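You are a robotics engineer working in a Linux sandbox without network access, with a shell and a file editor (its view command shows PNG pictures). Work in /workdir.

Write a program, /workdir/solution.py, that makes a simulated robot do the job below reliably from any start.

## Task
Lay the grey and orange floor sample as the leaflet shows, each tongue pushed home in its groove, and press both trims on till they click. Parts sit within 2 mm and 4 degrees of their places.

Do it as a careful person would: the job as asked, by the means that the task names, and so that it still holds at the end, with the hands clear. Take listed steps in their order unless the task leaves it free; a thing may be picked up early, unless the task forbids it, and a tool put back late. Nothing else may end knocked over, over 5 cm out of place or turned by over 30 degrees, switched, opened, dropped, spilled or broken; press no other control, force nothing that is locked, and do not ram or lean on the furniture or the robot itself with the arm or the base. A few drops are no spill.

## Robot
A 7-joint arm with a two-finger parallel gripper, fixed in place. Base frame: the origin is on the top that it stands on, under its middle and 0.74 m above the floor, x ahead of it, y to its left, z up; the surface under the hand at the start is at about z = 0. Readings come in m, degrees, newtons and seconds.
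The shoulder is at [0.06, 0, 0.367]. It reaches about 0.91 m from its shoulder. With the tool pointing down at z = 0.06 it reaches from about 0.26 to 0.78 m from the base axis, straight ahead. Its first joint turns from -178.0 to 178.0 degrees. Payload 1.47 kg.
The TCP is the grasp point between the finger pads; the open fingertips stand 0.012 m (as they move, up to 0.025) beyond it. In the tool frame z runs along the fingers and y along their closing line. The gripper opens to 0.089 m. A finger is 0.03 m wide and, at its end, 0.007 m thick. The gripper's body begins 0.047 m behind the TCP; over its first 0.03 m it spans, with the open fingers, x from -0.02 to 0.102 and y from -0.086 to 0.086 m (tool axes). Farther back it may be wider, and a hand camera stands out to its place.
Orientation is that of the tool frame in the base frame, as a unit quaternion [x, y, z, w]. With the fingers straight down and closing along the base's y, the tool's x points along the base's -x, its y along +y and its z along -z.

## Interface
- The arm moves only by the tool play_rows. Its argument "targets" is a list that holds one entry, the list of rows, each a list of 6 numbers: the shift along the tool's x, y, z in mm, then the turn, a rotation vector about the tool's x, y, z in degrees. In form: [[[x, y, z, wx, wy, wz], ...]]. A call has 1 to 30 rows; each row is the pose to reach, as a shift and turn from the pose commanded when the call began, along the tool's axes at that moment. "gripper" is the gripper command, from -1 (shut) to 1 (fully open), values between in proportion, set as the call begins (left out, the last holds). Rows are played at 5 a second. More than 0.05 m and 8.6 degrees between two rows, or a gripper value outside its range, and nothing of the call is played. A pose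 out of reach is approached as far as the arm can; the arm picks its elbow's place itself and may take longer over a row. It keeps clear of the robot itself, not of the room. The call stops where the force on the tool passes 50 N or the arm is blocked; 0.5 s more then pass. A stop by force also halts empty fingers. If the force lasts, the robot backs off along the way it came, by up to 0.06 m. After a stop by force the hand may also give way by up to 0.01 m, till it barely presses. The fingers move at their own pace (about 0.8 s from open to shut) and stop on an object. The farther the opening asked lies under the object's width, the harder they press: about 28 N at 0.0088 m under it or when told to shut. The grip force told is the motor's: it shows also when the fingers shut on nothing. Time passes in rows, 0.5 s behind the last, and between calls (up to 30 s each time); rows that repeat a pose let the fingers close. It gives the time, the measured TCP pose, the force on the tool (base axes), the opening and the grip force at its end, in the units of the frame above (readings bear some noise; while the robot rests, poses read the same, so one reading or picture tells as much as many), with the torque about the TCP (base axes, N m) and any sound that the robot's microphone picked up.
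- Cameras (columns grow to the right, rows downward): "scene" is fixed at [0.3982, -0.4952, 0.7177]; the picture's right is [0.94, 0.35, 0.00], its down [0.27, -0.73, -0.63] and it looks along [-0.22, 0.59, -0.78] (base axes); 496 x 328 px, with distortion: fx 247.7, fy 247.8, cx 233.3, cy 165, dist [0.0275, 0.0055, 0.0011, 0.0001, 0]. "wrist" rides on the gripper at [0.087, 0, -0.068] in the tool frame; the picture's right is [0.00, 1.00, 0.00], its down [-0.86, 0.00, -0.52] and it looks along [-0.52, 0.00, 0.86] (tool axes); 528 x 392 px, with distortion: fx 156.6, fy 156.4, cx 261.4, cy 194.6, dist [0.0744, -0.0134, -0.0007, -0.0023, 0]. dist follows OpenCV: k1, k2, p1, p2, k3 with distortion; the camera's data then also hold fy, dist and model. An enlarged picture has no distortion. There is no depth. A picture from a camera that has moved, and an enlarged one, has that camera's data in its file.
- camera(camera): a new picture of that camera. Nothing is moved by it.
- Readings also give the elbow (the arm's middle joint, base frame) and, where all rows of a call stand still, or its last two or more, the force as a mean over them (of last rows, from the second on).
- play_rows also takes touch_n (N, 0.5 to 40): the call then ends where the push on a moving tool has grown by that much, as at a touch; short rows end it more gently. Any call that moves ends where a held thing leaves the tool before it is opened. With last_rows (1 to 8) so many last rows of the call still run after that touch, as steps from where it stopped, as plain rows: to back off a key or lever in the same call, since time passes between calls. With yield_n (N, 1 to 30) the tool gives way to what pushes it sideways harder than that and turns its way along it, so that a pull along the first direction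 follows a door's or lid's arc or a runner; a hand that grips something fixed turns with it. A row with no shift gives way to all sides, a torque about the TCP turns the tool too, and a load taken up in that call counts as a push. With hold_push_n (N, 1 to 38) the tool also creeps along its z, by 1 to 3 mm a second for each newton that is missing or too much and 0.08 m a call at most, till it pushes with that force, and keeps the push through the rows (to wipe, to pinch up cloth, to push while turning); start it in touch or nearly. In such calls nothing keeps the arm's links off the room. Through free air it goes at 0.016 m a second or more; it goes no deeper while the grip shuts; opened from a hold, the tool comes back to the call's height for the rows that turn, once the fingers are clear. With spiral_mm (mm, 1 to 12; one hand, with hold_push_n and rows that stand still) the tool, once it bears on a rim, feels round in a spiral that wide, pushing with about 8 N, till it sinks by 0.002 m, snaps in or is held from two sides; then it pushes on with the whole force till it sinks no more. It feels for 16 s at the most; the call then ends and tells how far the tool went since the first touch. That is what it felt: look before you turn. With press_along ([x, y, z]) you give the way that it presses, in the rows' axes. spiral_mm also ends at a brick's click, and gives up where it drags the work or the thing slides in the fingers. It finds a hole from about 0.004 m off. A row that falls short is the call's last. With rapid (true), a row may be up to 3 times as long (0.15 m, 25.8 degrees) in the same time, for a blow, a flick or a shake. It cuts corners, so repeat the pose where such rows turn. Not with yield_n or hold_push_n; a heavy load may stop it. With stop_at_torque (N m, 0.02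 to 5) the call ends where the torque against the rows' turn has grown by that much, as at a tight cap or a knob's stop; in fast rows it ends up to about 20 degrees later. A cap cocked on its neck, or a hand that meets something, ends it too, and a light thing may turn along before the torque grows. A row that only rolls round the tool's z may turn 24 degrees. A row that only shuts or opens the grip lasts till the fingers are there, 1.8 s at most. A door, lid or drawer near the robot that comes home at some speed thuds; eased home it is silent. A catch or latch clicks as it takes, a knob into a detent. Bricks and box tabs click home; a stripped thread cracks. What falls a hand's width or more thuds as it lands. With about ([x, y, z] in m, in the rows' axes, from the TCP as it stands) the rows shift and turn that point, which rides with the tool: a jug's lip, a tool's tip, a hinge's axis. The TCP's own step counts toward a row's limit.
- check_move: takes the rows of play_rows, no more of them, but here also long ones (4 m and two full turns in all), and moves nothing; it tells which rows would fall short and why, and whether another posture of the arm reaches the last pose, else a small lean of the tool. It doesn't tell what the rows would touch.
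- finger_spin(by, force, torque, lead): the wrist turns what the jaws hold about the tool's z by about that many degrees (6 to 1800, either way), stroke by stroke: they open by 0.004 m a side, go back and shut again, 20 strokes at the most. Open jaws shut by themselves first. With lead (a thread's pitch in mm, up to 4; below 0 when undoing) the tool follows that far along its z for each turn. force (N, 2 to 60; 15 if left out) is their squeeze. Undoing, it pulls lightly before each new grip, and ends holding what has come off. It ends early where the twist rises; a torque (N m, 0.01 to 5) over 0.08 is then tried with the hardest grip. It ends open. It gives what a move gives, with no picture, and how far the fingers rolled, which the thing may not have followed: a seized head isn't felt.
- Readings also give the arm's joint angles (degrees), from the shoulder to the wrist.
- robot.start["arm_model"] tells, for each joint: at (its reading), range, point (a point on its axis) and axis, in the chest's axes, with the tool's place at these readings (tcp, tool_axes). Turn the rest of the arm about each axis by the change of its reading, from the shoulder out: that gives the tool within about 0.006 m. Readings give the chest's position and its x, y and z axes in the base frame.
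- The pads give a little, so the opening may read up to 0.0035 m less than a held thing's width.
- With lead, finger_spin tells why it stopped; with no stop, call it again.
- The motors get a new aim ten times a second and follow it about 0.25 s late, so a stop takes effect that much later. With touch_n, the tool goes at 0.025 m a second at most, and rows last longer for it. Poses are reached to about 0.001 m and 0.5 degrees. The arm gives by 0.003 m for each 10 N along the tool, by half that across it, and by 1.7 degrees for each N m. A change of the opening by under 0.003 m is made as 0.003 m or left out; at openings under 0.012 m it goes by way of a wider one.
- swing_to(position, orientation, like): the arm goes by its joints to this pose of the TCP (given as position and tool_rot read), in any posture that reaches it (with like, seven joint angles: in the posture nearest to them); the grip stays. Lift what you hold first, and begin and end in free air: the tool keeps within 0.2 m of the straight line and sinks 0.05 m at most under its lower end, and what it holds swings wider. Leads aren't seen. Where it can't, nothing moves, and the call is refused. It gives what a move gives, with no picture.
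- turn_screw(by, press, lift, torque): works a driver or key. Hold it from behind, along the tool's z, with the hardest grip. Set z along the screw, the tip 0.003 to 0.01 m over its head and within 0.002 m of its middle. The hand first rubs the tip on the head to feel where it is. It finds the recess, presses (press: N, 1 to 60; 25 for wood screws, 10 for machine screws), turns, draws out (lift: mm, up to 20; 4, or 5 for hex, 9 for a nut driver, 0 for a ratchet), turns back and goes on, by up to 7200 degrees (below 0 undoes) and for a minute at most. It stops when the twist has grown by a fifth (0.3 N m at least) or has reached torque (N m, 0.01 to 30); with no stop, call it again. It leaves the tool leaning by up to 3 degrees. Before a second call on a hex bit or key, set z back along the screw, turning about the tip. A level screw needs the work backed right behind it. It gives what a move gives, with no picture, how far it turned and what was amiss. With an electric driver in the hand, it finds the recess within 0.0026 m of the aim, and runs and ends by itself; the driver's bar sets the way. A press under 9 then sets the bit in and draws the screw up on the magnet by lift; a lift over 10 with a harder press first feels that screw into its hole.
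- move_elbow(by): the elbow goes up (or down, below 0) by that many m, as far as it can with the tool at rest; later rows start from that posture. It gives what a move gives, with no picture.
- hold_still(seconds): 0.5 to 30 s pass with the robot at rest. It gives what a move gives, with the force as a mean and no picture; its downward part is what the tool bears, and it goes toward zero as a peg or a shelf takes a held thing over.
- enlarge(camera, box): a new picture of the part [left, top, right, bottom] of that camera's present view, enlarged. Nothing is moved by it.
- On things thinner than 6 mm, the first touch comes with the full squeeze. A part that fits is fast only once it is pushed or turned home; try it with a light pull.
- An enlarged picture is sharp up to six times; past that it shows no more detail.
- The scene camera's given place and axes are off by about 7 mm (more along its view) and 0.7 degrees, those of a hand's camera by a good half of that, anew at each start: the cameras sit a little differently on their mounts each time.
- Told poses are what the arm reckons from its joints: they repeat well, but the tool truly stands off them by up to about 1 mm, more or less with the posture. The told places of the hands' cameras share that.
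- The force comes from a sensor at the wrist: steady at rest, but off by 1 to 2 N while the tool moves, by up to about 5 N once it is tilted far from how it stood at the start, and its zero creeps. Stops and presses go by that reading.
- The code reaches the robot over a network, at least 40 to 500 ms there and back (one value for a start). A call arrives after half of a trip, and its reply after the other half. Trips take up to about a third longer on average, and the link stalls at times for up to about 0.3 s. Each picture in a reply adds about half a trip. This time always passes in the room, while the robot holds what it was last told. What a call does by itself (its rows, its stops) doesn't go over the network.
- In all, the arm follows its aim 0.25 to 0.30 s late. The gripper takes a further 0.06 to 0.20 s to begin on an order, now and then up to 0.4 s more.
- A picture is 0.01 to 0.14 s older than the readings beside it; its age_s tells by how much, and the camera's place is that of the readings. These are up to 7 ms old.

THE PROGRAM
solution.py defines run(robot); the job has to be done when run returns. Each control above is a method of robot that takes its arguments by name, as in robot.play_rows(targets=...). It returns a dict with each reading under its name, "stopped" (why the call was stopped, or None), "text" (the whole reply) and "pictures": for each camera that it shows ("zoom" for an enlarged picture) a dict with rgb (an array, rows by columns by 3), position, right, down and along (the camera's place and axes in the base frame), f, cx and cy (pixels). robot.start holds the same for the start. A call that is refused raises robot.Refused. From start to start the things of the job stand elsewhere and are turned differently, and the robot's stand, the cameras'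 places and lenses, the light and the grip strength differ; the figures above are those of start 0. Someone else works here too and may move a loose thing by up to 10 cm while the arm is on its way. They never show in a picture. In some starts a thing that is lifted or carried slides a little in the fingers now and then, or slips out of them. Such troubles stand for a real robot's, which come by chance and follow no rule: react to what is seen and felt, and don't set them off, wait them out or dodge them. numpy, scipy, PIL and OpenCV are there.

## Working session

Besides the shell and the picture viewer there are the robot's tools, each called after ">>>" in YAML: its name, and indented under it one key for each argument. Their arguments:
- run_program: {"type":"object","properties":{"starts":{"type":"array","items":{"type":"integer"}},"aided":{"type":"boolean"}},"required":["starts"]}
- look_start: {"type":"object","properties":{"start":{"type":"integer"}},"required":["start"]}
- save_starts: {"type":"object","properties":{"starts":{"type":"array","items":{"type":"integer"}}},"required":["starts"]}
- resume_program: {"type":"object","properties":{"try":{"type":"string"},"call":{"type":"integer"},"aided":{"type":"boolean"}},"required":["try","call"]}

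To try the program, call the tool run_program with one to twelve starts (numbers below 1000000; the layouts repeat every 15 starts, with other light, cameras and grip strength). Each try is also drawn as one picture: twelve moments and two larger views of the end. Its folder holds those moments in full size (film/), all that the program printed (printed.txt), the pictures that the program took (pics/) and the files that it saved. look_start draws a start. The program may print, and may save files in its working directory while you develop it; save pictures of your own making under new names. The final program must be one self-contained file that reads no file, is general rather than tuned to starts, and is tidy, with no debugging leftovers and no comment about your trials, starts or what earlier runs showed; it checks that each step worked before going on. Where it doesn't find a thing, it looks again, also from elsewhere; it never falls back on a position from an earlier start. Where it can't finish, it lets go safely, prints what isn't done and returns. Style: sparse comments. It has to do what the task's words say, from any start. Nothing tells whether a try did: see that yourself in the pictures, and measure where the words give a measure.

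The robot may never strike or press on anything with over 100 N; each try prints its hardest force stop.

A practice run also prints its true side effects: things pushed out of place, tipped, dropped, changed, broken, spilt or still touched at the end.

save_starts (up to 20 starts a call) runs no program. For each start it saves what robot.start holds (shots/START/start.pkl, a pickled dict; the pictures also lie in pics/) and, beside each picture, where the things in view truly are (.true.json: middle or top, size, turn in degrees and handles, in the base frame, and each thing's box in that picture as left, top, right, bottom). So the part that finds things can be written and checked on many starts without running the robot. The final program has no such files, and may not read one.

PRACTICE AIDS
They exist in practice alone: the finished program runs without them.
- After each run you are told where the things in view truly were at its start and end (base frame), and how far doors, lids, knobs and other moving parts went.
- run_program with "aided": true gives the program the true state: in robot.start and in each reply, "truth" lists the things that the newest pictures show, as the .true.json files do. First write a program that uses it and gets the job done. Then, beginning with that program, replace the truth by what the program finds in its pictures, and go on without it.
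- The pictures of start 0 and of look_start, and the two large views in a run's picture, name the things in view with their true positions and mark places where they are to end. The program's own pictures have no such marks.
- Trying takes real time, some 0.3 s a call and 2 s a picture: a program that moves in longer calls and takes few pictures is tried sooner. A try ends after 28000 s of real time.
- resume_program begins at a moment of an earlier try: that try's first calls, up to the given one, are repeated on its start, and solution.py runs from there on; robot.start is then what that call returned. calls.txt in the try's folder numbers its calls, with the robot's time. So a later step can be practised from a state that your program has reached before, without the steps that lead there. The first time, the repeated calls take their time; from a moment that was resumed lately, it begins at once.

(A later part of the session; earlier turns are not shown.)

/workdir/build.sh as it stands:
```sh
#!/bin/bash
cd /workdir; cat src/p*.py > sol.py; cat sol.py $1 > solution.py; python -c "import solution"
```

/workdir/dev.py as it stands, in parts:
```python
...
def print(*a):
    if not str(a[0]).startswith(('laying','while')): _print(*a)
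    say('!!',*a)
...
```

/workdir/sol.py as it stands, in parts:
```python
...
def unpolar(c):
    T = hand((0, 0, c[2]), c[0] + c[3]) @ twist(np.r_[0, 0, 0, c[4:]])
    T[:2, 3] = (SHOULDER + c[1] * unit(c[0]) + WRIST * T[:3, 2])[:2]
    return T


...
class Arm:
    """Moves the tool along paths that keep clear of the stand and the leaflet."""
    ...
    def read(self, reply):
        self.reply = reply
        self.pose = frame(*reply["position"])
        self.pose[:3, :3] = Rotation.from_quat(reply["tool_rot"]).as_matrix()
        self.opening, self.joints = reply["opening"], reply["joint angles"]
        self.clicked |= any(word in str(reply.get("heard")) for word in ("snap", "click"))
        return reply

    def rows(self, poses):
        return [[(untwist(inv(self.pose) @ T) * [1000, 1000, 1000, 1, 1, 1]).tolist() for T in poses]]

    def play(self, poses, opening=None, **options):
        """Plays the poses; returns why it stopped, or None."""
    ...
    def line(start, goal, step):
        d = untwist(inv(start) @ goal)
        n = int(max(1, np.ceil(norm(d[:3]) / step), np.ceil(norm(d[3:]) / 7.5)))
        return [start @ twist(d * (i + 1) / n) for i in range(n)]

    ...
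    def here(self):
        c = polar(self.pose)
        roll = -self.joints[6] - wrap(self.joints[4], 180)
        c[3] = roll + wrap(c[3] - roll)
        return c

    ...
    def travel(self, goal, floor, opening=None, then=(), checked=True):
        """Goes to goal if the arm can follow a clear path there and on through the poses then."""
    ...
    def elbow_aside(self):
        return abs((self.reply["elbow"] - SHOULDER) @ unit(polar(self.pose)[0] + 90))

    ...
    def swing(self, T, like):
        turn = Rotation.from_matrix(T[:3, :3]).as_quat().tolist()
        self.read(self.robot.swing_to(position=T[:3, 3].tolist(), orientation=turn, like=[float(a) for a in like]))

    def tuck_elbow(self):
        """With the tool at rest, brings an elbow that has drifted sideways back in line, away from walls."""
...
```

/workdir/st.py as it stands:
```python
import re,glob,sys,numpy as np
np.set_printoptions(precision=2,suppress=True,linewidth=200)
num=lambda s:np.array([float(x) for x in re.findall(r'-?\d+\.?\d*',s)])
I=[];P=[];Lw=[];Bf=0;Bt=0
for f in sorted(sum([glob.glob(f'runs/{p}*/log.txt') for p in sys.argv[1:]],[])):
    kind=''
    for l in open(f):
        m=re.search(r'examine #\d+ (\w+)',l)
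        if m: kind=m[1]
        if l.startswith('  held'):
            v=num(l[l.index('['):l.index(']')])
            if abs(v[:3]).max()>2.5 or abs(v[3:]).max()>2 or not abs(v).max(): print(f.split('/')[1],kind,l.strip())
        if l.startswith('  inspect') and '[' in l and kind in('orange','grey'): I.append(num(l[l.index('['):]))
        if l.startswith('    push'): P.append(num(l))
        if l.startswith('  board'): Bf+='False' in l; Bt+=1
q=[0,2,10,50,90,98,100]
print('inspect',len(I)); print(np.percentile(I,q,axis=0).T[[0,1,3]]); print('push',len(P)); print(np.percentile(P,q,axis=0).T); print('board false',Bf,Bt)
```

```bash
cd /workdir && cat t38.py | head -40; cat t66.py; cat dev.py; cat > probe.py <<'EOF'
import numpy as np
def run(robot):
    s = robot.start
    print("P", np.round(s["position"],3), np.round(s["tool_rot"],3), "J", np.round(s["joint angles"],1), "E", np.round(s["elbow"],3), s.get("stopped"), s.get("wrist_force"))
EOF
cp probe.py solution.py
```

```text
import pickle,glob,sys,numpy as np,sol as S,collections
from scipy.spatial.transform import Rotation as R
np.set_printoptions(precision=2,suppress=True,linewidth=200)
def links(M,q):
    T=np.eye(4); out=[]
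    P=np.array(M['point'])+[0,0,.367]; A=np.array(M['axis'])
    for i in range(7):
        G=np.eye(4); G[:3,:3]=R.from_rotvec(A[i]/np.linalg.norm(A[i])*(q[i]-M['at'][i]),degrees=True).as_matrix(); G[:3,3]=P[i]-G[:3,:3]@P[i]; T=T@G
        if i==1: out.append(S.apply(T,P[2]))
        if i==2: out.append(S.apply(T,P[3]))
        if i==3: out+= [S.apply(T,P[4]-.3425*A[4]),S.apply(T,P[4])]
    return np.array(out)
if __name__=='__main__':
  for f in sorted(glob.glob(f'runs/{sys.argv[1]}_*/reads.pkl')):
    M,RL=pickle.load(open(f,'rb')); lf=[r['leaflet'] for r in RL if r['leaflet'] is not None][-1]
    rows=[]
    for r in RL:
        c=S.polar(r['pose']); lat=(r['elbow']-S.SHOULDER)@S.unit(c[0]+90); L=links(M,r['joints'])
        H=S.apply(r['pose'],[(0,0,-.247),(.09,0,-.07),(0,0,0)])
        # toward the wall, from the shoulder
        w=lambda P:((P-S.SHOULDER)@lf[:3,0]).max()
        rows.append((abs(lat),w(L),w(H),np.hypot(*(L[:3,:2]-[-.11,.17]).T).min(),'/'.join(b for b in r['by'] if b not in('play','travel','travel_to_best','attempt','work','lay','run','fetch'))))
    n=sum('tuck_elbow' in r['by'] for r in RL)
    print(f.split('/')[1][4:],'tucks',n,'| lat %.2f %s'%max((r[0],r[4]) for r in rows),'| arm->wall %.2f %s'%max((r[1],r[4]) for r in rows),'| hand %.2f %s'%max((r[2],r[4]) for r in rows),'| post %.2f'%min(r[3] for r in rows), 'shoulder x in leaflet frame %.2f'%S.apply(np.linalg.inv(lf),S.SHOULDER)[0])
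# how far the arm's links get toward the wall (leaflet x) and the pole
import pickle,glob,sys,numpy as np,sol as S
from t38 import links
for f in sorted(glob.glob(f'runs/{sys.argv[1]}_*/reads.pkl')):
    M,RL=pickle.load(open(f,'rb')); lf=[r['leaflet'] for r in RL if r['leaflet'] is not None][-1]; Li=np.linalg.inv(lf); rows=[]
    for r in RL[2:]:
        L=links(M,r['joints']); by='/'.join(b for b in r['by'] if b not in('play','travel','travel_to_best','attempt','work','lay','run','fetch','follow','settle','slide'))
        rows.append((S.apply(Li,L[:3])[:,0].max(),S.apply(Li,r['pose']@np.array([[0,0,-.247,1],[.087,0,-.07,1]]).T[:, :].dot(np.eye(2)))[0,0] if 0 else S.apply(Li@r['pose'],[(0,0,-.247),(.087,0,-.07)])[:,0].max(),np.hypot(*(L[:3,:2]-[-.11,.17]).T).min(),by[:34]))
    c=open(f.replace('reads.pkl','calls.txt')).read()
    print(f.split('/')[1][9:],'sh %.2f'%S.apply(Li,S.SHOULDER)[0],'| elbow %.2f %s'%max((r[0],r[3]) for r in rows),'| hand %.2f %s'%max((r[1],r[3]) for r in rows),'| pole %.2f'%min(r[2] for r in rows),'| me',c.count('move_elbow'),'sw',c.count('swing_to'))


# ======== development wrapper
import pickle, inspect as _i, time as _t
np.set_printoptions(precision=2,suppress=True,linewidth=200)
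LOG=[]; TXT=[]; DROP=0; TDROP=0; DROPS=6; DSEED=1; RL=[]
def say(*a): TXT.append(' '.join(str(x) for x in a))
_print=print
def print(*a):
    if not str(a[0]).startswith(('laying','while')): _print(*a)
    say('!!',*a)
def mm(A,B): return untwist(inv(A)@B)*[1000,1000,1000,1,1,1]
def run(robot, _run=run):
    J={}
    en=robot.enlarge
    oi=Job.__init__
    def init(s,r): oi(s,r); J['j']=s
    Job.__init__=init
    ol=Job.look
    def look(s,points=None,camera='wrist'):
        pics={}
        class R:
            start=robot.start
            def enlarge(_,**k): r=en(**k); pics['r']=r; return r
        s.robot=R()
        try: v=ol(s,points,camera)
        finally: s.robot=robot
        tag=[f.function for f in _i.stack()[1:5] if not f.function.startswith(('look','<','w_'))][0]
        if _i.stack()[1].function=='look_at_board': tag+='.board'
        LOG.append(dict(tag=tag,pic=pics['r']['pictures']['zoom'],tool=s.arm.pose,opening=s.arm.opening,cam=camera,pts=points,mount=s.mount,board=s.board,load=s.arm.load,laid=list(s.laid),truth=pics['r'].get('truth'),wood=s.wood,leaflet=s.arm.leaflet))
        return v
    Job.look=look
    def hook(cls,name,fn):
        o=getattr(cls,name)
        def w_(s,*a,**k):
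            pre=dict(board=getattr(s,'board',None),load=getattr(getattr(s,'arm',s),'load',None))
            r=o(s,*a,**k); fn(s,a,r,pre); return r
        setattr(cls,name,w_)
    n=lambda:'#%d'%(len(LOG)-1)
    hook(Job,'survey',lambda s,a,r,p:say('survey',n(),s.board[:2,3]*1000,round(bearing(s.board[:,0]),1),'leaflet',apply(s.arm.leaflet,(0,.0965,0))[:2]*1000,round(bearing(s.arm.leaflet[:,0]),1)))
    hook(Job,'calibrate',lambda s,a,r,p:say('calib',n(),mm(np.eye(4),s.mount),s.board[:2,3]*1000,round(bearing(s.board[:,0]),2)))
    hook(Job,'track_board',lambda s,a,r,p:say('  board',n(),r,mm(p['board'],s.board)[[0,1,2,5]],round(seen_merit(a[0],board_edges(6,s.laid),s.board),2)))
    hook(Job,'scan',lambda s,a,r,p:say('  scan',n(),[(k[0]+'%.2f'%v) for v,k,T in s.stock]))
    hook(Job,'examine',lambda s,a,r,p:say(len(s.laid),'examine',n(),a[0],None if r is None else (r[:3,3]*1000,round(bearing(r[:,0])),float(round(np.degrees(np.arccos(min(1,r[2,2]))),1)))))
    hook(Job,'pick',lambda s,a,r,p:say('  pick',n(),polar(s.arm.pose),'op',round(s.arm.opening*1000,1),'shift',mm(a[1],s.source)[[0,1,2,5]],np.round(s.arm.reply['joint angles']),'' if r[1] is not None else 'STAGING'))
    hook(Job,'check_load',lambda s,a,r,p:say('  held',n(),mm(inv(p['load'][1]),inv(s.arm.load[1])),'op',round(s.arm.opening*1000,1)))
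    hook(Job,'lower',lambda s,a,r,p:say('  lower',round(r*1000,1),bool(s.arm.reply['stopped']),np.array(s.arm.reply['wrist_force']),polar(s.arm.pose)[[1,3,5]]))
    hook(Job,'inspect',lambda s,a,r,p:say('  inspect',n(),None if r is None else mm(a[1],r)[[0,1,2,5]]))
    def felt(s,a,r,p):
        c=[f.function for f in _i.stack()[2:6] if f.function not in('press','w_')][0]
        if r and ('was asked' not in s.reply['stopped'] or c not in('push_home','lower') or c=='push_home' and gap(s.pose,a[0])[0]>.004): say('    feel',c,round(gap(s.pose,a[0])[0]*1000,1),'z',round(s.pose[2,3]*1000,1),np.array(s.reply['wrist_force']),s.reply['stopped'][:90] if 'was asked' not in s.reply['stopped'] else '')
    hook(Arm,'feel',felt)
    hook(Arm,'press',lambda s,a,r,p:len(a)>1 and say('    push',round(r*1000,1),round(norm(s.reply['wrist_force'][:2]),1)))
    hook(Job,'drag',lambda s,a,r,p:say('  DRAG',a[1]*1000))
    hook(Arm,'unwind',lambda s,a,r,p:say('    unwind',np.round(s.joints)))
    def played(s,a,r,p):
        if s.reply.get('heard') or _i.stack()[2].function=='press_home' and r: say('    heard',s.reply.get('heard'),'z',round(s.pose[2,3]*1000,1),np.array(s.reply['wrist_force']))
    hook(Arm,'play',played)
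    def rd(s,a,r,p):
        st=str(r.get('stopped') or '')
        RL.append(dict(pose=s.pose,joints=r['joint angles'],elbow=r['elbow'],clock=r['clock'],leaflet=s.leaflet,by=[f.function for f in _i.stack()[2:12] if not f.function.startswith(('w_','<'))]))
        if 'leant' in r['text']: say('    STOP LEANT',[l for l in r['text'].split('\n') if 'leant' in l],r['elbow'])
        if norm(r['wrist_force'])>15 or st and 'was asked' not in st: say('    STOP',st[:110],np.array(r['wrist_force']),'z',round(s.pose[2,3]*1000),[f.function for f in _i.stack()[2:10] if not f.function.startswith(('w_','<'))][:5])
    hook(Arm,'read',rd)
    cm=robot.check_move
    def check(**k):
        r=cm(**k)
        if r.get('would fall short'): say('    nofollow',[f.function for f in _i.stack()[2:9] if not f.function.startswith(('w_','travel','can'))][0],r['text'].split('(',1)[1].split(':')[1][:45])
        return r
    robot.check_move=check
    if DROP:
        op=Arm.play; rg=np.random.default_rng(int(abs(robot.start['pictures']['wrist']['f'])*1e3)+DSEED); left=[DROPS]
        def w_(s,poses,opening=None,**k):
            if s.load and len(poses)>5 and not k and left[0] and 'bring' in [f.function for f in _i.stack()[1:7]] and rg.random()<DROP:
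                left[0]-=1; i=int(rg.integers(1,len(poses)-1))
                r=op(s,poses[:i])
                if r: return r
                s.read(robot.play_rows(targets=s.rows(poses[i:i+2]),gripper=float((s.opening+.012)/.0889*2-1)))
                s.read(robot.hold_still(seconds=.5)); op(s,[frame(z=.02)@s.pose]); op(s,[s.pose],0)
                say('   DROP',s.load[0],np.round((inv(J['j'].board)@s.pose@s.load[1])[:3,3]*1000)); return 'injected drop'
            return op(s,poses,opening,**k)
        Arm.play=w_
    if TDROP:
        ob=Job.bring; rg2=np.random.default_rng(int(abs(robot.start['pictures']['wrist']['f'])*1e3)+DSEED); cnt={}
        def w_b(s,goal):
            k=s.arm.load[0]
            if k in HOLES and _i.stack()[1].function=='set_down' and cnt.get(k,0)<TDROP:
                cnt[k]=cnt.get(k,0)+1; d=rg2.uniform(-.004,.014); a=s.arm
                ob(s,frame(*(s.board[:3,:3]@([d,0,0] if k=='short' else [0,-d,0])))@goal@frame(yaw=rg2.normal()*2))
                a.read(robot.play_rows(targets=a.rows([a.pose]*2),gripper=float((a.opening+.012)/.0889*2-1)))
                a.read(robot.hold_still(seconds=.5)); a.play([frame(z=.02)@a.pose]); a.play([a.pose],0)
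                tt=[t for t in robot.camera(camera='wrist').get('truth',[]) if k+' edge' in t['name']]
                say('   DROP',k,round(d*1000,1),[(np.round(apply(inv(s.board),t['centre'])*1000),t['tilt']) for t in tt]); raise Trouble('injected drop')
            return ob(s,goal)
        Job.bring=w_b
    hook(Job,'tip_back',lambda s,a,r,p:say('  TIPPED',[(np.round(apply(inv(s.board),t['centre'])*1000),t['tilt']) for t in robot.camera(camera='wrist').get('truth',[]) if a[0].split()[0]+' edge' in t['name']]))
    t=_t.process_time()
    try: _run(robot)
    finally:
        _print('cpu',round(_t.process_time()-t)); pickle.dump(LOG,open('log.pkl','wb')); pickle.dump((robot.start['arm_model'],RL),open('reads.pkl','wb')); open('log.txt','w').write('\n'.join(TXT)+'\n')
```

>>> resume_program:
  try: "043_start221"
  call: 124

```text
start 221: the program ran to its end; ended at 157 s after 0 calls; force stops 0; side effects: none; picture: runs/044_start221/film.png
truly, at the start (base frame, m): sample board middle [0.383, -0.349, 0.017], turned -173.0 degrees; orange floor block middle [0.152, -0.239, 0.011], turned 180.0 degrees; orange floor block middle [0.061, -0.426, 0.011], turned -132.0 degrees; grey floor block middle [0.732, -0.239, 0.011], turned 180.0 degrees; grey floor block middle [0.632, -0.239, 0.011], turned 180.0 degrees; orange floor block middle [0.148, -0.332, 0.011], turned 90.0 degrees; orange floor block middle [0.052, -0.332, 0.011], turned 180.0 degrees; grey floor block middle [0.732, -0.328, 0.011], turned -90.0 degrees; grey floor block middle [0.632, -0.332, 0.011], turned 180.0 degrees; orange floor block middle [0.148, -0.425, 0.011], turned 90.0 degrees; long edge trim middle [0.68, -0.4, 0.011], turned 180.0 degrees; short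 edge trim middle [0.68, -0.452, 0.011], turned -90.0 degrees; block tray middle [0.1, -0.33, 0.006], turned 180.0 degrees; floor sample leaflet middle [0.356, -0.6, 0.133], turned 179.0 degrees
truly, at the end (base frame, m): sample board middle [0.383, -0.349, 0.017], turned -173.0 degrees; orange floor block middle [0.075, -0.226, 0.011], turned -178.0 degrees; orange floor block middle [0.061, -0.426, 0.011], turned -132.0 degrees; grey floor block middle [0.732, -0.239, 0.011], turned 180.0 degrees; grey floor block middle [0.632, -0.239, 0.011], turned 180.0 degrees; orange floor block middle [0.148, -0.332, 0.011], turned 90.0 degrees; orange floor block middle [0.052, -0.332, 0.011], turned 180.0 degrees; grey floor block middle [0.732, -0.328, 0.011], turned -90.0 degrees; grey floor block middle [0.632, -0.332, 0.011], turned 180.0 degrees; orange floor block middle [0.148, -0.425, 0.011], turned 90.0 degrees; long edge trim middle [0.68, -0.4, 0.011], turned 180.0 degrees; short edge trim middle [0.68, -0.452, 0.011], turned -90.0 degrees; block tray middle [0.1, -0.33, 0.006], turned 180.0 degrees; teal t-shirt middle [-0.039, -0.619, 0.035], its own corners (two of the hem, then the upper outer ends) [[-0.099, -0.643, 0.001], [-0.048, -0.596, 0.001], [0.067, -0.63, 0.001], [-0.015, -0.658, 0.001]], the middle of its top edge [-0.023, -0.64, 0.077], 17% lying open
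P [ 0.003 -0.212  0.144] [ 0.981 -0.192  0.002  0.002] J [-51.9 -61.9 -74.4 172.9 -70.9  63.6 -37.5] E [-0.135  0.167  0.518] stopped in row 4: the arm was blocked (forearm on something outside); the commanded pose is now the measured one [0.2, 0.2, 0.1]
```

>>> resume_program:
  try: "043_start221"
  call: 109

```text
start 221: the program ran to its end; ended at 134 s after 0 calls; force stops 0; side effects: none; picture: runs/045_start221/film.png
truly, at the start (base frame, m): sample board middle [0.383, -0.349, 0.017], turned -173.0 degrees; orange floor block middle [0.152, -0.239, 0.011], turned 180.0 degrees; orange floor block middle [0.061, -0.426, 0.011], turned -132.0 degrees; grey floor block middle [0.732, -0.239, 0.011], turned 180.0 degrees; grey floor block middle [0.632, -0.239, 0.011], turned 180.0 degrees; orange floor block middle [0.148, -0.332, 0.011], turned 90.0 degrees; orange floor block middle [0.052, -0.332, 0.011], turned 180.0 degrees; grey floor block middle [0.732, -0.328, 0.011], turned -90.0 degrees; grey floor block middle [0.632, -0.332, 0.011], turned 180.0 degrees; orange floor block middle [0.148, -0.425, 0.011], turned 90.0 degrees; long edge trim middle [0.68, -0.4, 0.011], turned 180.0 degrees; short edge trim middle [0.68, -0.452, 0.011], turned -90.0 degrees; block tray middle [0.1, -0.33, 0.006], turned 180.0 degrees; floor sample leaflet middle [0.356, -0.6, 0.133], turned 179.0 degrees
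truly, at the end (base frame, m): sample board middle [0.383, -0.349, 0.017], turned -173.0 degrees; orange floor block middle [0.075, -0.226, 0.011], turned -178.0 degrees; orange floor block middle [0.061, -0.426, 0.011], turned -132.0 degrees; grey floor block middle [0.732, -0.239, 0.011], turned 180.0 degrees; grey floor block middle [0.632, -0.239, 0.011], turned 180.0 degrees; orange floor block middle [0.148, -0.332, 0.011], turned 90.0 degrees; orange floor block middle [0.052, -0.332, 0.011], turned 180.0 degrees; grey floor block middle [0.732, -0.328, 0.011], turned -90.0 degrees; grey floor block middle [0.632, -0.332, 0.011], turned 180.0 degrees; orange floor block middle [0.148, -0.425, 0.011], turned 90.0 degrees; long edge trim middle [0.68, -0.4, 0.011], turned 180.0 degrees; short edge trim middle [0.68, -0.452, 0.011], turned -90.0 degrees; block tray middle [0.1, -0.33, 0.006], turned 180.0 degrees; floor sample leaflet middle [0.356, -0.6, 0.133], turned 179.0 degrees
P [ 0.26  -0.236  0.305] [ 0.     0.991  0.    -0.13 ] J [-59.3 -22.   15.2 140.6  -5.3  71.4 136.5] E [0.04  0.061 0.658] None [0.1, 0.2, 0.0]
```

```bash
cd /workdir && ls runs/044_start221 runs/044_start221/film; cat mkres2.py; cat sm.sh
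```

```text
runs/044_start221:
calls.txt
film
film.png
printed.txt
solution.py

runs/044_start221/film:
00_0s.png
01_13s.png
02_30s.png
03_42s.png
04_53s.png
05_66s.png
06_82s.png
07_95s.png
08_107s.png
09_121s.png
10_146s.png
11_157s.png
# resume solution from a saved state: mkres2.py STATE nLaid lost(0/1) [extra file]
import sys,pickle,numpy as np,subprocess
l=pickle.load(open(sys.argv[1],'rb')); n=int(sys.argv[2]); lost=int(sys.argv[3])
subprocess.run(['./build.sh','dev.py'])
A=lambda x:'np.array(%r)'%np.array(x).tolist()
s=open('solution.py').read()
s+=f'''
def _work(self):
    self.board,self.mount,self.wood,self.arm.leaflet={A(l['board'])},{A(l['mount'])},{A(l['wood'])},{A(l['leaflet'])}
    self.laid=steps()[:{n}]
    if {lost}: self.last_held=self.board@steps()[{n}][1]; self.leads=[self.last_held[:3,3]]
    for kind, place in steps()[len(self.laid):]:
        self.attempt(f"laying the {{NAMES[kind]}}", lambda: self.lay(kind, place), 6)
        self.laid.append((kind, place))
        self.arm.clicked, self.last_held = False, None
Job.work=_work
_r=run
def run(robot):
    st=robot.start
    st['pictures']={{c:robot.camera(camera=c)['pictures'][c] for c in('scene','wrist')}}
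    _r(robot); _print('\\n'.join(t[:150] for t in TXT if 'nofollow' not in t and not t.startswith('  board')))
'''
if len(sys.argv)>4: s+=open(sys.argv[4]).read()
open('solution.py','w').write(s)
#!/bin/bash
grep "!!\|STOP\|DROP" runs/$1_*/log.txt | grep -v "is laid and\|no longer where\|!!.*held thing\|injected" | sed 's/; the commanded pose is now the measured one//; s/log.txt//' | cut -c10-170 ; python st.py $1;  for d in runs/$1_*; do echo -n "${d#*_start}: $(grep -c "feel push" $d/log.txt) $(grep -c inspect $d/log.txt) $(grep -c "examine.*None" $d/log.txt) $(grep -c nofollow $d/log.txt) $(grep -c unwind $d/log.txt) $(grep -c "board.*False" $d/log.txt) | "; done; echo; echo "(false pushes, inspects, None, nofollow, unwind, board false)"
```

>>> resume_program:
  try: "043_start221"
  call: 116

```text
start 221: the program ran to its end; ended at 145 s after 0 calls; force stops 0; side effects: none; picture: runs/046_start221/film.png
truly, at the start (base frame, m): sample board middle [0.383, -0.349, 0.017], turned -173.0 degrees; orange floor block middle [0.152, -0.239, 0.011], turned 180.0 degrees; orange floor block middle [0.061, -0.426, 0.011], turned -132.0 degrees; grey floor block middle [0.732, -0.239, 0.011], turned 180.0 degrees; grey floor block middle [0.632, -0.239, 0.011], turned 180.0 degrees; orange floor block middle [0.148, -0.332, 0.011], turned 90.0 degrees; orange floor block middle [0.052, -0.332, 0.011], turned 180.0 degrees; grey floor block middle [0.732, -0.328, 0.011], turned -90.0 degrees; grey floor block middle [0.632, -0.332, 0.011], turned 180.0 degrees; orange floor block middle [0.148, -0.425, 0.011], turned 90.0 degrees; long edge trim middle [0.68, -0.4, 0.011], turned 180.0 degrees; short edge trim middle [0.68, -0.452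, 0.011], turned -90.0 degrees; block tray middle [0.1, -0.33, 0.006], turned 180.0 degrees; floor sample leaflet middle [0.356, -0.6, 0.133], turned 179.0 degrees
truly, at the end (base frame, m): sample board middle [0.383, -0.349, 0.017], turned -173.0 degrees; orange floor block middle [0.075, -0.226, 0.011], turned -178.0 degrees; orange floor block middle [0.061, -0.426, 0.011], turned -132.0 degrees; grey floor block middle [0.732, -0.239, 0.011], turned 180.0 degrees; grey floor block middle [0.632, -0.239, 0.011], turned 180.0 degrees; orange floor block middle [0.148, -0.332, 0.011], turned 90.0 degrees; orange floor block middle [0.052, -0.332, 0.011], turned 180.0 degrees; grey floor block middle [0.732, -0.328, 0.011], turned -90.0 degrees; grey floor block middle [0.632, -0.332, 0.011], turned 180.0 degrees; orange floor block middle [0.148, -0.425, 0.011], turned 90.0 degrees; long edge trim middle [0.68, -0.4, 0.011], turned 180.0 degrees; short edge trim middle [0.68, -0.452, 0.011], turned -90.0 degrees; block tray middle [0.1, -0.33, 0.006], turned 180.0 degrees; teal t-shirt middle [-0.039, -0.619, 0.035], its own corners (two of the hem, then the upper outer ends) [[-0.099, -0.643, 0.001], [-0.048, -0.596, 0.001], [0.067, -0.63, 0.001], [-0.015, -0.658, 0.001]], the middle of its top edge [-0.023, -0.64, 0.077], 17% lying open; floor sample leaflet middle [0.356, -0.6, 0.133], turned 179.0 degrees
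P [ 0.095 -0.287  0.199] [ 0.782 -0.622  0.039  0.031] J [-56.4 -31.1 -32.1 166.8 -25.5  37.2  11.6] E [-0.026  0.079  0.641] None [-0.5, -0.2, 0.5]
```

>>> resume_program:
  try: "043_start221"
  call: 120

```text
start 221: the program ran to its end; ended at 151 s after 0 calls; force stops 0; side effects: none; picture: runs/047_start221/film.png
truly, at the start (base frame, m): sample board middle [0.383, -0.349, 0.017], turned -173.0 degrees; orange floor block middle [0.152, -0.239, 0.011], turned 180.0 degrees; orange floor block middle [0.061, -0.426, 0.011], turned -132.0 degrees; grey floor block middle [0.732, -0.239, 0.011], turned 180.0 degrees; grey floor block middle [0.632, -0.239, 0.011], turned 180.0 degrees; orange floor block middle [0.148, -0.332, 0.011], turned 90.0 degrees; orange floor block middle [0.052, -0.332, 0.011], turned 180.0 degrees; grey floor block middle [0.732, -0.328, 0.011], turned -90.0 degrees; grey floor block middle [0.632, -0.332, 0.011], turned 180.0 degrees; orange floor block middle [0.148, -0.425, 0.011], turned 90.0 degrees; long edge trim middle [0.68, -0.4, 0.011], turned 180.0 degrees; short edge trim middle [0.68, -0.452, 0.011], turned -90.0 degrees; block tray middle [0.1, -0.33, 0.006], turned 180.0 degrees; floor sample leaflet middle [0.356, -0.6, 0.133], turned 179.0 degrees
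truly, at the end (base frame, m): sample board middle [0.383, -0.349, 0.017], turned -173.0 degrees; orange floor block middle [0.075, -0.226, 0.011], turned -178.0 degrees; orange floor block middle [0.061, -0.426, 0.011], turned -132.0 degrees; grey floor block middle [0.732, -0.239, 0.011], turned 180.0 degrees; grey floor block middle [0.632, -0.239, 0.011], turned 180.0 degrees; orange floor block middle [0.148, -0.332, 0.011], turned 90.0 degrees; orange floor block middle [0.052, -0.332, 0.011], turned 180.0 degrees; grey floor block middle [0.732, -0.328, 0.011], turned -90.0 degrees; grey floor block middle [0.632, -0.332, 0.011], turned 180.0 degrees; orange floor block middle [0.148, -0.425, 0.011], turned 90.0 degrees; long edge trim middle [0.68, -0.4, 0.011], turned 180.0 degrees; short edge trim middle [0.68, -0.452, 0.011], turned -90.0 degrees; block tray middle [0.1, -0.33, 0.006], turned 180.0 degrees; teal t-shirt middle [-0.039, -0.619, 0.035], its own corners (two of the hem, then the upper outer ends) [[-0.099, -0.643, 0.001], [-0.048, -0.596, 0.001], [0.067, -0.63, 0.001], [-0.015, -0.658, 0.001]], the middle of its top edge [-0.023, -0.64, 0.077], 17% lying open
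P [ 0.06  -0.262  0.178] [ 0.882 -0.47   0.027  0.018] J [-51.5 -38.2 -49.9 169.6 -41.4  41.8  -6.6] E [-0.068  0.096  0.618] None [0.1, 0.0, 0.6]
```

```bash
cd /workdir && sed -n 1,140p src/p0_head.py
```

```text
"""Lays the floor blocks as the leaflet shows and clicks both trims on.

Poses are 4x4 matrices; lengths are in metres, angles in degrees. A part's origin is the
middle of its top face. The board's fence, and a block's tongues, lie on its -x and +y sides.
"""
from itertools import combinations, product

import cv2
import numpy as np
from numpy.linalg import inv, norm
from scipy.spatial.transform import Rotation

PATTERN = (("orange", "orange", "grey"), ("grey", "orange", "orange"), ("grey", "grey", "orange"))
SIDE, THICK, TONGUE, TRIM = 0.054, 0.014, 0.003, 0.024
SIZES = {"orange": (SIDE, SIDE), "grey": (SIDE, SIDE), "short": (0.186, TRIM), "long": (0.210, TRIM),
         "short on edge": (0.186, THICK), "long on edge": (0.210, THICK)}
HOLES = {"short": 0.075, "long": 0.090}
TONES = {"orange": (0, 1.0, 0.2), "grey": (0, -1.5, -3.0)}
GRAIN = {"orange": 0.018, "grey": 0.03}
NAMES = {"orange": "orange block", "grey": "grey block", "short": "short trim", "long": "long trim"}
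TRAY_Z, BOARD_Z, PIN_Z, FLOOR_Z, CARRY_Z = 0.004, 0.020, 0.031, 0.034, 0.048
RESTS = (TRAY_Z, BOARD_Z, FLOOR_Z)
SHOULDER = np.array([0.06, 0.0, 0.367])
SHEET_FOOT, SHEET_RISE = np.array([0.21, 0, 0]), np.array([0, 0.1525, 0.265])
UPPER_ARM, FOREARM, WRIST, FINGER = 0.298, 0.351, 0.247, 0.007
LOW, HIGH = 0.09, 0.34
GUARD = 12


class Trouble(Exception):
    """A step did not work; it may be tried again."""


class NotSeen(Trouble):
    """The search for a part has found none."""


class GiveUp(Exception):
    """The job cannot be finished."""


# ---------------------------------------------------------------- geometry

def frame(x=0.0, y=0.0, z=0.0, yaw=0.0):
    c, s = np.cos(np.radians(yaw)), np.sin(np.radians(yaw))
    return np.array([[c, -s, 0, x], [s, c, 0, y], [0, 0, 1, z], [0, 0, 0, 1]])


def twist(v):
    """Pose (or poses) from a shift and a rotation vector."""
    v = np.asarray(v, float)
    T = np.zeros(v.shape[:-1] + (4, 4))
    T[..., :3, :3] = Rotation.from_rotvec(v[..., 3:], degrees=True).as_matrix()
    T[..., :3, 3], T[..., 3, 3] = v[..., :3], 1
    return T


def untwist(T):
    return np.r_[T[:3, 3], Rotation.from_matrix(T[:3, :3]).as_rotvec(degrees=True)]


def apply(T, points):
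    return np.asarray(points, float) @ T[:3, :3].T + T[:3, 3]


def wrap(angle, period=360):
    return (angle + period / 2) % period - period / 2


def bearing(v):
    return np.degrees(np.arctan2(v[1], v[0]))


def unit(angle):
    return frame(yaw=angle)[:3, 0]


def gap(A, B):
    """Distance and angle between two poses."""
    d = untwist(inv(A) @ B)
    return norm(d[:3]), norm(d[3:])


def corners(xs, ys, zs):
    return np.array(list(product(xs, ys, zs)), float)


def on_edge(kind):
    return kind.endswith("on edge")


def tallness(kind):
    return TRIM if on_edge(kind) else THICK


def outline(kind):
    a, b = np.array(SIZES[kind]) / 2
    return corners((-a, a), (-b, b), (0, -tallness(kind)))


def hand(point, heading, lean=0.0):
    """Tool pointing down, camera toward heading, fingers tipped toward heading by lean."""
    return frame(*point, heading) @ np.diag([1.0, -1, -1, 1]) @ twist([0, 0, 0, 0, lean, 0])


def fingertip(opening):
    """How far the fingertips stand beyond the TCP."""
    return np.interp(opening, [0, 0.024, 0.040, 0.057, 0.066, 0.089],
                     [0.0242, 0.0249, 0.0240, 0.0214, 0.0196, 0.0120])


def stance(point, heading, lean, opening, depth):
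    """Tool pose whose fingers reach depth below point, with the part of them below it centred on it."""
    T = hand(point, heading, lean)
    T[:3, 3] += np.clip(0.00042 * lean, -0.01, 0.01) * unit(heading) - fingertip(opening) * T[:3, 2]
    T[2, 3] += 0.015 * abs(np.sin(np.radians(lean))) - depth
    return T


def polar(T):
    """Azimuth and radius of the wrist, TCP height, roll against the azimuth, and tilt."""
    wrist = T[:3, 3] - WRIST * T[:3, 2] - SHOULDER
    heading = bearing(T[:3, 1]) + 90
    tilt = untwist(inv(hand((0, 0, 0), heading)) @ T)[3:]
    return np.r_[bearing(wrist), norm(wrist[:2]), T[2, 3], wrap(heading - bearing(wrist)), tilt]


def unpolar(c):
    T = hand((0, 0, c[2]), c[0] + c[3]) @ twist(np.r_[0, 0, 0, c[4:]])
    T[:2, 3] = (SHOULDER + c[1] * unit(c[0]) + WRIST * T[:3, 2])[:2]
    return T
```

```bash
cd /workdir && cp sol.py solution.py && cat >> solution.py <<'EOF'

np.set_printoptions(precision=3,suppress=True,linewidth=200)
def run(robot):
    a=Arm(robot)
    print(robot.start['arm_model']['range'] if 'arm_model' in robot.start else list(robot.start))
    def st(t): print(t,'c',np.round(a.here(),2),'J',np.round(a.joints),'E',np.array(a.reply['elbow']),'aside %.3f'%a.elbow_aside(),a.reply['stopped'])
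    st('start')
    for i in range(2):
        r=a.read(robot.move_elbow(by=0.3)); st('me'); print(r['text'][:300])
    a.tuck_elbow(); st('tuck')
    # outward, plain, then radial sweeps
    c=a.here()
    for z in (0.18,0.12):
      for roll in (0,90):
        try:
            a.travel(unpolar(np.r_[-70,0.36,0.25,roll,0,0,0][[0,1,2,3,4,5,6]]),0.25,checked=False); a.tuck_elbow(); a.tuck_elbow()
            st(f'--z {z} roll {roll}')
            for r in (0.32,0.28,0.25,0.23,0.21):
                T=unpolar(np.r_[-70,r,z,roll,0,0,0])
                ck=robot.check_move(targets=a.rows(a.line(a.pose,T,0.03)))
                if ck.get('would fall short'): print('short',r,ck['text'][:250]); break
                a.play(a.line(a.pose,T,0.03)); st(r)
        except Exception as e: print('ex',e)
EOF
```

```text
(no output)
```

>>> resume_program:
  try: "043_start221"
  call: 119

```text
start 221: the program ran to its end; ended at 193 s after 50 calls; force stops 0; side effects: none; picture: runs/048_start221/film.png
truly, at the start (base frame, m): sample board middle [0.383, -0.349, 0.017], turned -173.0 degrees; orange floor block middle [0.152, -0.239, 0.011], turned 180.0 degrees; orange floor block middle [0.061, -0.426, 0.011], turned -132.0 degrees; grey floor block middle [0.732, -0.239, 0.011], turned 180.0 degrees; grey floor block middle [0.632, -0.239, 0.011], turned 180.0 degrees; orange floor block middle [0.148, -0.332, 0.011], turned 90.0 degrees; orange floor block middle [0.052, -0.332, 0.011], turned 180.0 degrees; grey floor block middle [0.732, -0.328, 0.011], turned -90.0 degrees; grey floor block middle [0.632, -0.332, 0.011], turned 180.0 degrees; orange floor block middle [0.148, -0.425, 0.011], turned 90.0 degrees; long edge trim middle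 [0.68, -0.4, 0.011], turned 180.0 degrees; short edge trim middle [0.68, -0.452, 0.011], turned -90.0 degrees; block tray middle [0.1, -0.33, 0.006], turned 180.0 degrees; floor sample leaflet middle [0.356, -0.6, 0.133], turned 179.0 degrees
truly, at the end (base frame, m): sample board middle [0.383, -0.349, 0.017], turned -173.0 degrees; orange floor block middle [0.075, -0.226, 0.011], turned -178.0 degrees; orange floor block middle [0.061, -0.426, 0.011], turned -132.0 degrees; grey floor block middle [0.732, -0.239, 0.011], turned 180.0 degrees; grey floor block middle [0.632, -0.239, 0.011], turned 180.0 degrees; orange floor block middle [0.148, -0.332, 0.011], turned 90.0 degrees; orange floor block middle [0.052, -0.332, 0.011], turned 180.0 degrees; grey floor block middle [0.732, -0.328, 0.011], turned -90.0 degrees; grey floor block middle [0.632, -0.332, 0.011], turned 180.0 degrees; orange floor block middle [0.148, -0.425, 0.011], turned 90.0 degrees; long edge trim middle [0.68, -0.4, 0.011], turned 180.0 degrees; short edge trim middle [0.68, -0.452, 0.011], turned -90.0 degrees; block tray middle [0.1, -0.33, 0.006], turned 180.0 degrees
0.08   0.21   0.18   0.03   0.07   0.09   0.  ] J [-47. -47. -33. 177. -32.  50.  21.] E [-0.088  0.115  0.598] aside 0.100 None
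0.32 c [-69.72   0.32   0.18  89.86   0.15  -0.21  -0.  ] J [ -9. -27. -65. 156. -38.  42. -62.] E [-0.059 -0.029  0.639] aside 0.122 None
0.28 c [-69.9    0.28   0.18  90.05  -0.09  -0.13   0.  ] J [-19. -35. -58. 163. -43.  46. -59.] E [-0.093  0.006  0.622] aside 0.142 None
0.25 c [-70.43   0.25   0.18  90.6    0.05   0.36   0.  ] J [-26. -42. -54. 168. -45.  50. -59.] E [-0.116  0.039  0.604] aside 0.153 None
0.23 c [-69.59   0.23   0.18  89.29   0.04  -0.23  -0.  ] J [-30. -48. -50. 172. -46.  53. -58.] E [-0.128  0.063  0.589] aside 0.154 None
0.21 c [-69.95   0.21   0.18  90.12   0.02  -0.11  -0.  ] J [-35. -54. -48. 176. -46.  57. -59.] E [-0.14   0.091  0.568] aside 0.157 None
--z 0.12 roll 0 c [-69.82   0.21   0.18  89.97   0.15  -0.21  -0.  ] J [-52. -45. -25. 178. -24.  48. -74.] E [-0.064  0.124  0.608] aside 0.074 None
0.32 c [-69.88   0.32   0.12  -0.01  -0.12   0.23  -0.  ] J [-52.  -0. -18. 160.  -0.  20.   0.] E [ 0.077 -0.048  0.66 ] aside 0.000 None
0.28 c [-70.38   0.28   0.12   0.33   0.41  -0.01  -0.  ] J [-54.  -7. -18. 167.  -6.  20.   4.] E [ 0.054 -0.02   0.664] aside 0.012 None
0.25 c [-69.92   0.25   0.12  -0.03  -0.07  -0.09   0.  ] J [-57. -13. -17. 173. -11.  20.   8.] E [0.039 0.004 0.664] aside 0.018 None
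0.23 c [-69.91   0.23   0.12   0.02  -0.07  -0.09   0.  ] J [-59. -17. -16. 177. -14.  20.   9.] E [0.028 0.025 0.662] aside 0.022 None
0.21 c [-70.     0.21   0.12   0.04  -0.07  -0.09   0.  ] J [-61. -22. -15. 181. -16.  22.  10.] E [0.016 0.05  0.657] aside 0.024 None
--z 0.12 roll 90 c [-70.     0.21   0.12   0.04  -0.07  -0.09   0.  ] J [-61. -22. -15. 181. -16.  22.  10.] E [0.016 0.05  0.657] aside 0.024 None
0.32 c [-70.2    0.32   0.12  90.23  -0.27   0.19  -0.  ] J [-34.  -1. -36. 160.  -0.  20. -90.] E [ 0.075 -0.047  0.661] aside 0.002 None
0.28 c [-69.71   0.28   0.12  89.75  -0.07  -0.25   0.  ] J [-39.  -8. -35. 167. -15.  20. -80.] E [ 0.042 -0.024  0.663] aside 0.025 None
0.25 c [-70.17   0.25   0.12  90.09  -0.04   0.23  -0.  ] J [-44. -14. -33. 173. -22.  21. -76.] E [ 0.019 -0.001  0.662] aside 0.039 None
0.23 c [-69.67   0.23   0.12  89.7   -0.17  -0.38   0.  ] J [-48. -18. -31. 176. -27.  22. -72.] E [0.007 0.018 0.659] aside 0.043 None
0.21 c [-70.1    0.21   0.12  90.03   0.56   0.1    0.  ] J [-51. -23. -31. 180. -29.  24. -72.] E [-0.008  0.041  0.654] aside 0.050 None
```

```bash
cd /workdir && head -c 3500 runs/048_start221/printed.txt
```

```text
[[-175.0, 175.0], [-116.0, 118.0], [-175.0, 175.0], [-3.0, 181.0], [-175.0, 175.0], [-95.0, 178.0], [-175.0, 175.0]]
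start c [-91.63   0.25   0.18  35.62  -0.42   3.6   -0.01] J [-52. -38. -50. 170. -42.  42.  -7.] E [-0.068  0.096  0.618] aside 0.131 None
me c [-91.71   0.25   0.18  35.59  -0.37   3.7   -0.01] J [-52. -38. -50. 170. -41.  42.  -7.] E [-0.068  0.096  0.618] aside 0.131 None
clock: 150.4
position: [0.0602, -0.2618, 0.1777]
tool_rot: [0.882, -0.47, 0.027, 0.018]
wrist_force: [-0.1, 0.3, 0.5]
ft_torque: [-0.04, 0.02, 0.0]
opening: 0.0679
finger_force: 0.0
joint angles: [-51.5, -38.2, -49.9, 169.6, -41.4, 41.8, -6.6]
elbow: [-0.068, 0.096, 0.6181]
out of reach, approached 
me c [-91.71   0.25   0.18  35.59  -0.37   3.7   -0.01] J [-52. -38. -50. 170. -41.  42.  -7.] E [-0.068  0.096  0.618] aside 0.131 None
clock: 151.5
position: [0.0602, -0.2618, 0.1777]
tool_rot: [0.882, -0.47, 0.027, 0.018]
wrist_force: [0.1, 0.4, 0.3]
ft_torque: [-0.05, 0.04, -0.01]
opening: 0.0679
finger_force: 0.1
joint angles: [-51.5, -38.2, -49.9, 169.6, -41.4, 41.8, -6.6]
elbow: [-0.068, 0.096, 0.6181]
out of reach, approached
tuck c [-91.71   0.25   0.18  35.59  -0.37   3.7   -0.01] J [-52. -38. -50. 170. -41.  42.  -7.] E [-0.068  0.096  0.618] aside 0.131 None
--z 0.18 roll 0 c [-91.71   0.25   0.18  35.59  -0.37   3.7   -0.01] J [-52. -38. -50. 170. -41.  42.  -7.] E [-0.068  0.096  0.618] aside 0.131 None
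0.32 c [-69.71   0.32   0.18  -0.34  -0.07  -0.09   0.  ] J [-29. -17. -43. 158. -20.  37.  15.] E [ 0.    -0.007  0.658] aside 0.059 None
0.28 c [-70.24   0.28   0.18   0.19   0.07   0.09   0.  ] J [-36. -26. -40. 165. -27.  39.  19.] E [-0.036  0.028  0.647] aside 0.081 None
0.25 c [-70.06   0.25   0.18   0.01   0.07   0.09   0.  ] J [-40. -34. -36. 170. -30.  43.  21.] E [-0.06   0.061  0.633] aside 0.092 None
0.23 c [-70.24   0.23   0.18   0.19   0.07   0.09   0.  ] J [-44. -40. -35. 174. -31.  46.  21.] E [-0.074  0.087  0.618] aside 0.097 None
0.21 c [-70.08   0.21   0.18   0.03   0.07   0.09   0.  ] J [-47. -47. -33. 177. -32.  50.  21.] E [-0.088  0.115  0.598] aside 0.100 None
--z 0.18 roll 90 c [-70.08   0.21   0.18   0.03   0.07   0.09   0.  ] J [-47. -47. -33. 177. -32.  50.  21.] E [-0.088  0.115  0.598] aside 0.100 None
0.32 c [-69.72   0.32   0.18  89.86   0.15  -0.21  -0.  ] J [ -9. -27. -65. 156. -38.  42. -62.] E [-0.059 -0.029  0.639] aside 0.122 None
0.28 c [-69.9    0.28   0.18  90.05  -0.09  -0.13   0.  ] J [-19. -35. -58. 163. -43.  46. -59.] E [-0.093  0.006  0.622] aside 0.142 None
0.25 c [-70.43   0.25   0.18  90.6    0.05   0.36   0.  ] J [-26. -42. -54. 168. -45.  50. -59.] E [-0.116  0.039  0.604] aside 0.153 None
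0.23 c [-69.59   0.23   0.18  89.29   0.04  -0.23  -0.  ] J [-30. -48. -50. 172. -46.  53. -58.] E [-0.128  0.063  0.589] aside 0.154 None
0.21 c [-69.95   0.21   0.18  90.12   0.02  -0.11  -0.  ] J [-35. -54. -48. 176. -46.  57. -59.] E [-0.14   0.091  0.568] aside 0.157 None
--z 0.12 roll 0 c [-69.82   0.21   0.18  89.97   0.15  -0.21  -0.  ] J [-52. -45. -25. 178. -24.  48. -74.] E [-0.064  0.124  0.608] aside 0.074 None
0.32 c [-69.88   0.32   0.12  -0.01  -0.12   0.23  -0.  ] J [-52.  -0. -18. 160.  -0.  20.   0.] E [ 0.077 -0.048  0.66 ] aside 0.000 None
0.28 c [-70.38   0.28   0.12   0.33   0.41  -0.01  -0.  ] J [-54.  -7. -18. 167.  -6.  20.   4.] E [ 0.054 -0.02   0.664] aside 0.012 None
0.25 c [-69.92   0.25   0.12  -0.03  -0.07  -0.09   0.  ] J [-57. -13. -17. 173. -11.  20.   8.] E [0.039 0.0
```

```bash
cd /workdir && cp sol.py solution.py && cat >> solution.py <<'EOF'

np.set_printoptions(precision=3,suppress=True,linewidth=200)
def run(robot):
    a=Arm(robot)
    def st(t): print(t,'c',np.round(a.here()[:4],2),'J',np.round(a.joints),'E',np.array(a.reply['elbow']),'aside %.3f'%a.elbow_aside(),a.reply['stopped'])
    st('start')
    for by in (0.02,0.03,0.05,0.1):
        r=a.read(robot.move_elbow(by=by)); st('me %s'%by); print(r['text'].split('\n')[9:])
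    c, joints = a.here(), np.array(a.joints)
    change = ([c[0], 0, 0, 0, 0, 0, -c[3]] - joints) * [1, 0, 1, 0, 1, 0, 1]
    for f in (0.6,0.3,1):
        try: a.swing(a.pose, joints + change*f); st('swing %s'%f)
        except robot.Refused as e: print('refused',f,e)
EOF
```

```text
(no output)
```

>>> resume_program:
  try: "043_start221"
  call: 119

```text
start 221: the program ran to its end; ended at 157 s after 7 calls; force stops 0; side effects: none; picture: runs/049_start221/film.png
truly, at the start (base frame, m): sample board middle [0.383, -0.349, 0.017], turned -173.0 degrees; orange floor block middle [0.152, -0.239, 0.011], turned 180.0 degrees; orange floor block middle [0.061, -0.426, 0.011], turned -132.0 degrees; grey floor block middle [0.732, -0.239, 0.011], turned 180.0 degrees; grey floor block middle [0.632, -0.239, 0.011], turned 180.0 degrees; orange floor block middle [0.148, -0.332, 0.011], turned 90.0 degrees; orange floor block middle [0.052, -0.332, 0.011], turned 180.0 degrees; grey floor block middle [0.732, -0.328, 0.011], turned -90.0 degrees; grey floor block middle [0.632, -0.332, 0.011], turned 180.0 degrees; orange floor block middle [0.148, -0.425, 0.011], turned 90.0 degrees; long edge trim middle [0.68, -0.4, 0.011], turned 180.0 degrees; short edge trim middle [0.68, -0.452, 0.011], turned -90.0 degrees; block tray middle [0.1, -0.33, 0.006], turned 180.0 degrees; floor sample leaflet middle [0.356, -0.6, 0.133], turned 179.0 degrees
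truly, at the end (base frame, m): sample board middle [0.383, -0.349, 0.017], turned -173.0 degrees; orange floor block middle [0.075, -0.226, 0.011], turned -178.0 degrees; orange floor block middle [0.061, -0.426, 0.011], turned -132.0 degrees; grey floor block middle [0.732, -0.239, 0.011], turned 180.0 degrees; grey floor block middle [0.632, -0.239, 0.011], turned 180.0 degrees; orange floor block middle [0.148, -0.332, 0.011], turned 90.0 degrees; orange floor block middle [0.052, -0.332, 0.011], turned 180.0 degrees; grey floor block middle [0.732, -0.328, 0.011], turned -90.0 degrees; grey floor block middle [0.632, -0.332, 0.011], turned 180.0 degrees; orange floor block middle [0.148, -0.425, 0.011], turned 90.0 degrees; long edge trim middle [0.68, -0.4, 0.011], turned 180.0 degrees; short edge trim middle [0.68, -0.452, 0.011], turned -90.0 degrees; block tray middle [0.1, -0.33, 0.006], turned 180.0 degrees; teal t-shirt middle [-0.039, -0.619, 0.035], its own corners (two of the hem, then the upper outer ends) [[-0.099, -0.643, 0.001], [-0.048, -0.596, 0.001], [0.067, -0.63, 0.001], [-0.015, -0.658, 0.001]], the middle of its top edge [-0.023, -0.64, 0.077], 17% lying open
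start c [-91.63   0.25   0.18  35.62] J [-52. -38. -50. 170. -42.  42.  -7.] E [-0.068  0.096  0.618] aside 0.131 None
me 0.02 c [-91.71   0.25   0.18  35.59] J [-52. -38. -50. 170. -41.  42.  -7.] E [-0.068  0.096  0.618] aside 0.131 None
['chest position: [0.0002, 0.0, 0.3672]', 'chest axes: [[1.0, 0.0, 0.0], [0.0, 1.0, 0.0], [0.0, 0.0, 1.0]]']
me 0.03 c [-91.71   0.25   0.18  35.59] J [-52. -38. -50. 170. -41.  42.  -7.] E [-0.068  0.096  0.618] aside 0.131 None
['out of reach, approached as far as the arm can: row 1', 'chest position: [0.0002, 0.0, 0.3672]', 'chest axes: [[1.0, 0.0, 0.0], [0.0, 1.0, 0.0], [0.0, 0.0, 1.0]]']
me 0.05 c [-91.71   0.25   0.18  35.59] J [-52. -38. -50. 170. -41.  42.  -7.] E [-0.068  0.096  0.618] aside 0.131 None
['out of reach, approached as far as the arm can: row 1', 'chest position: [0.0002, 0.0, 0.3672]', 'chest axes: [[1.0, 0.0, 0.0], [0.0, 1.0, 0.0], [0.0, 0.0, 1.0]]']
me 0.1 c [-91.71   0.25   0.18  35.59] J [-52. -38. -50. 170. -41.  42.  -7.] E [-0.068  0.096  0.618] aside 0.131 None
['out of reach, approached as far as the arm can: row 1', 'chest position: [0.0002, 0.0, 0.3672]', 'chest axes: [[1.0, 0.0, 0.0], [0.0, 1.0, 0.0], [0.0, 0.0, 1.0]]']
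refused 0.6 it found no way there; nothing moved
refused 0.3 it found no way there; nothing moved
swing 1 c [-91.81   0.25   0.18  35.95] J [-95. -29.   5. 172.   8.  33. -41.] E [0.073 0.093 0.649] aside 0.010 None
```

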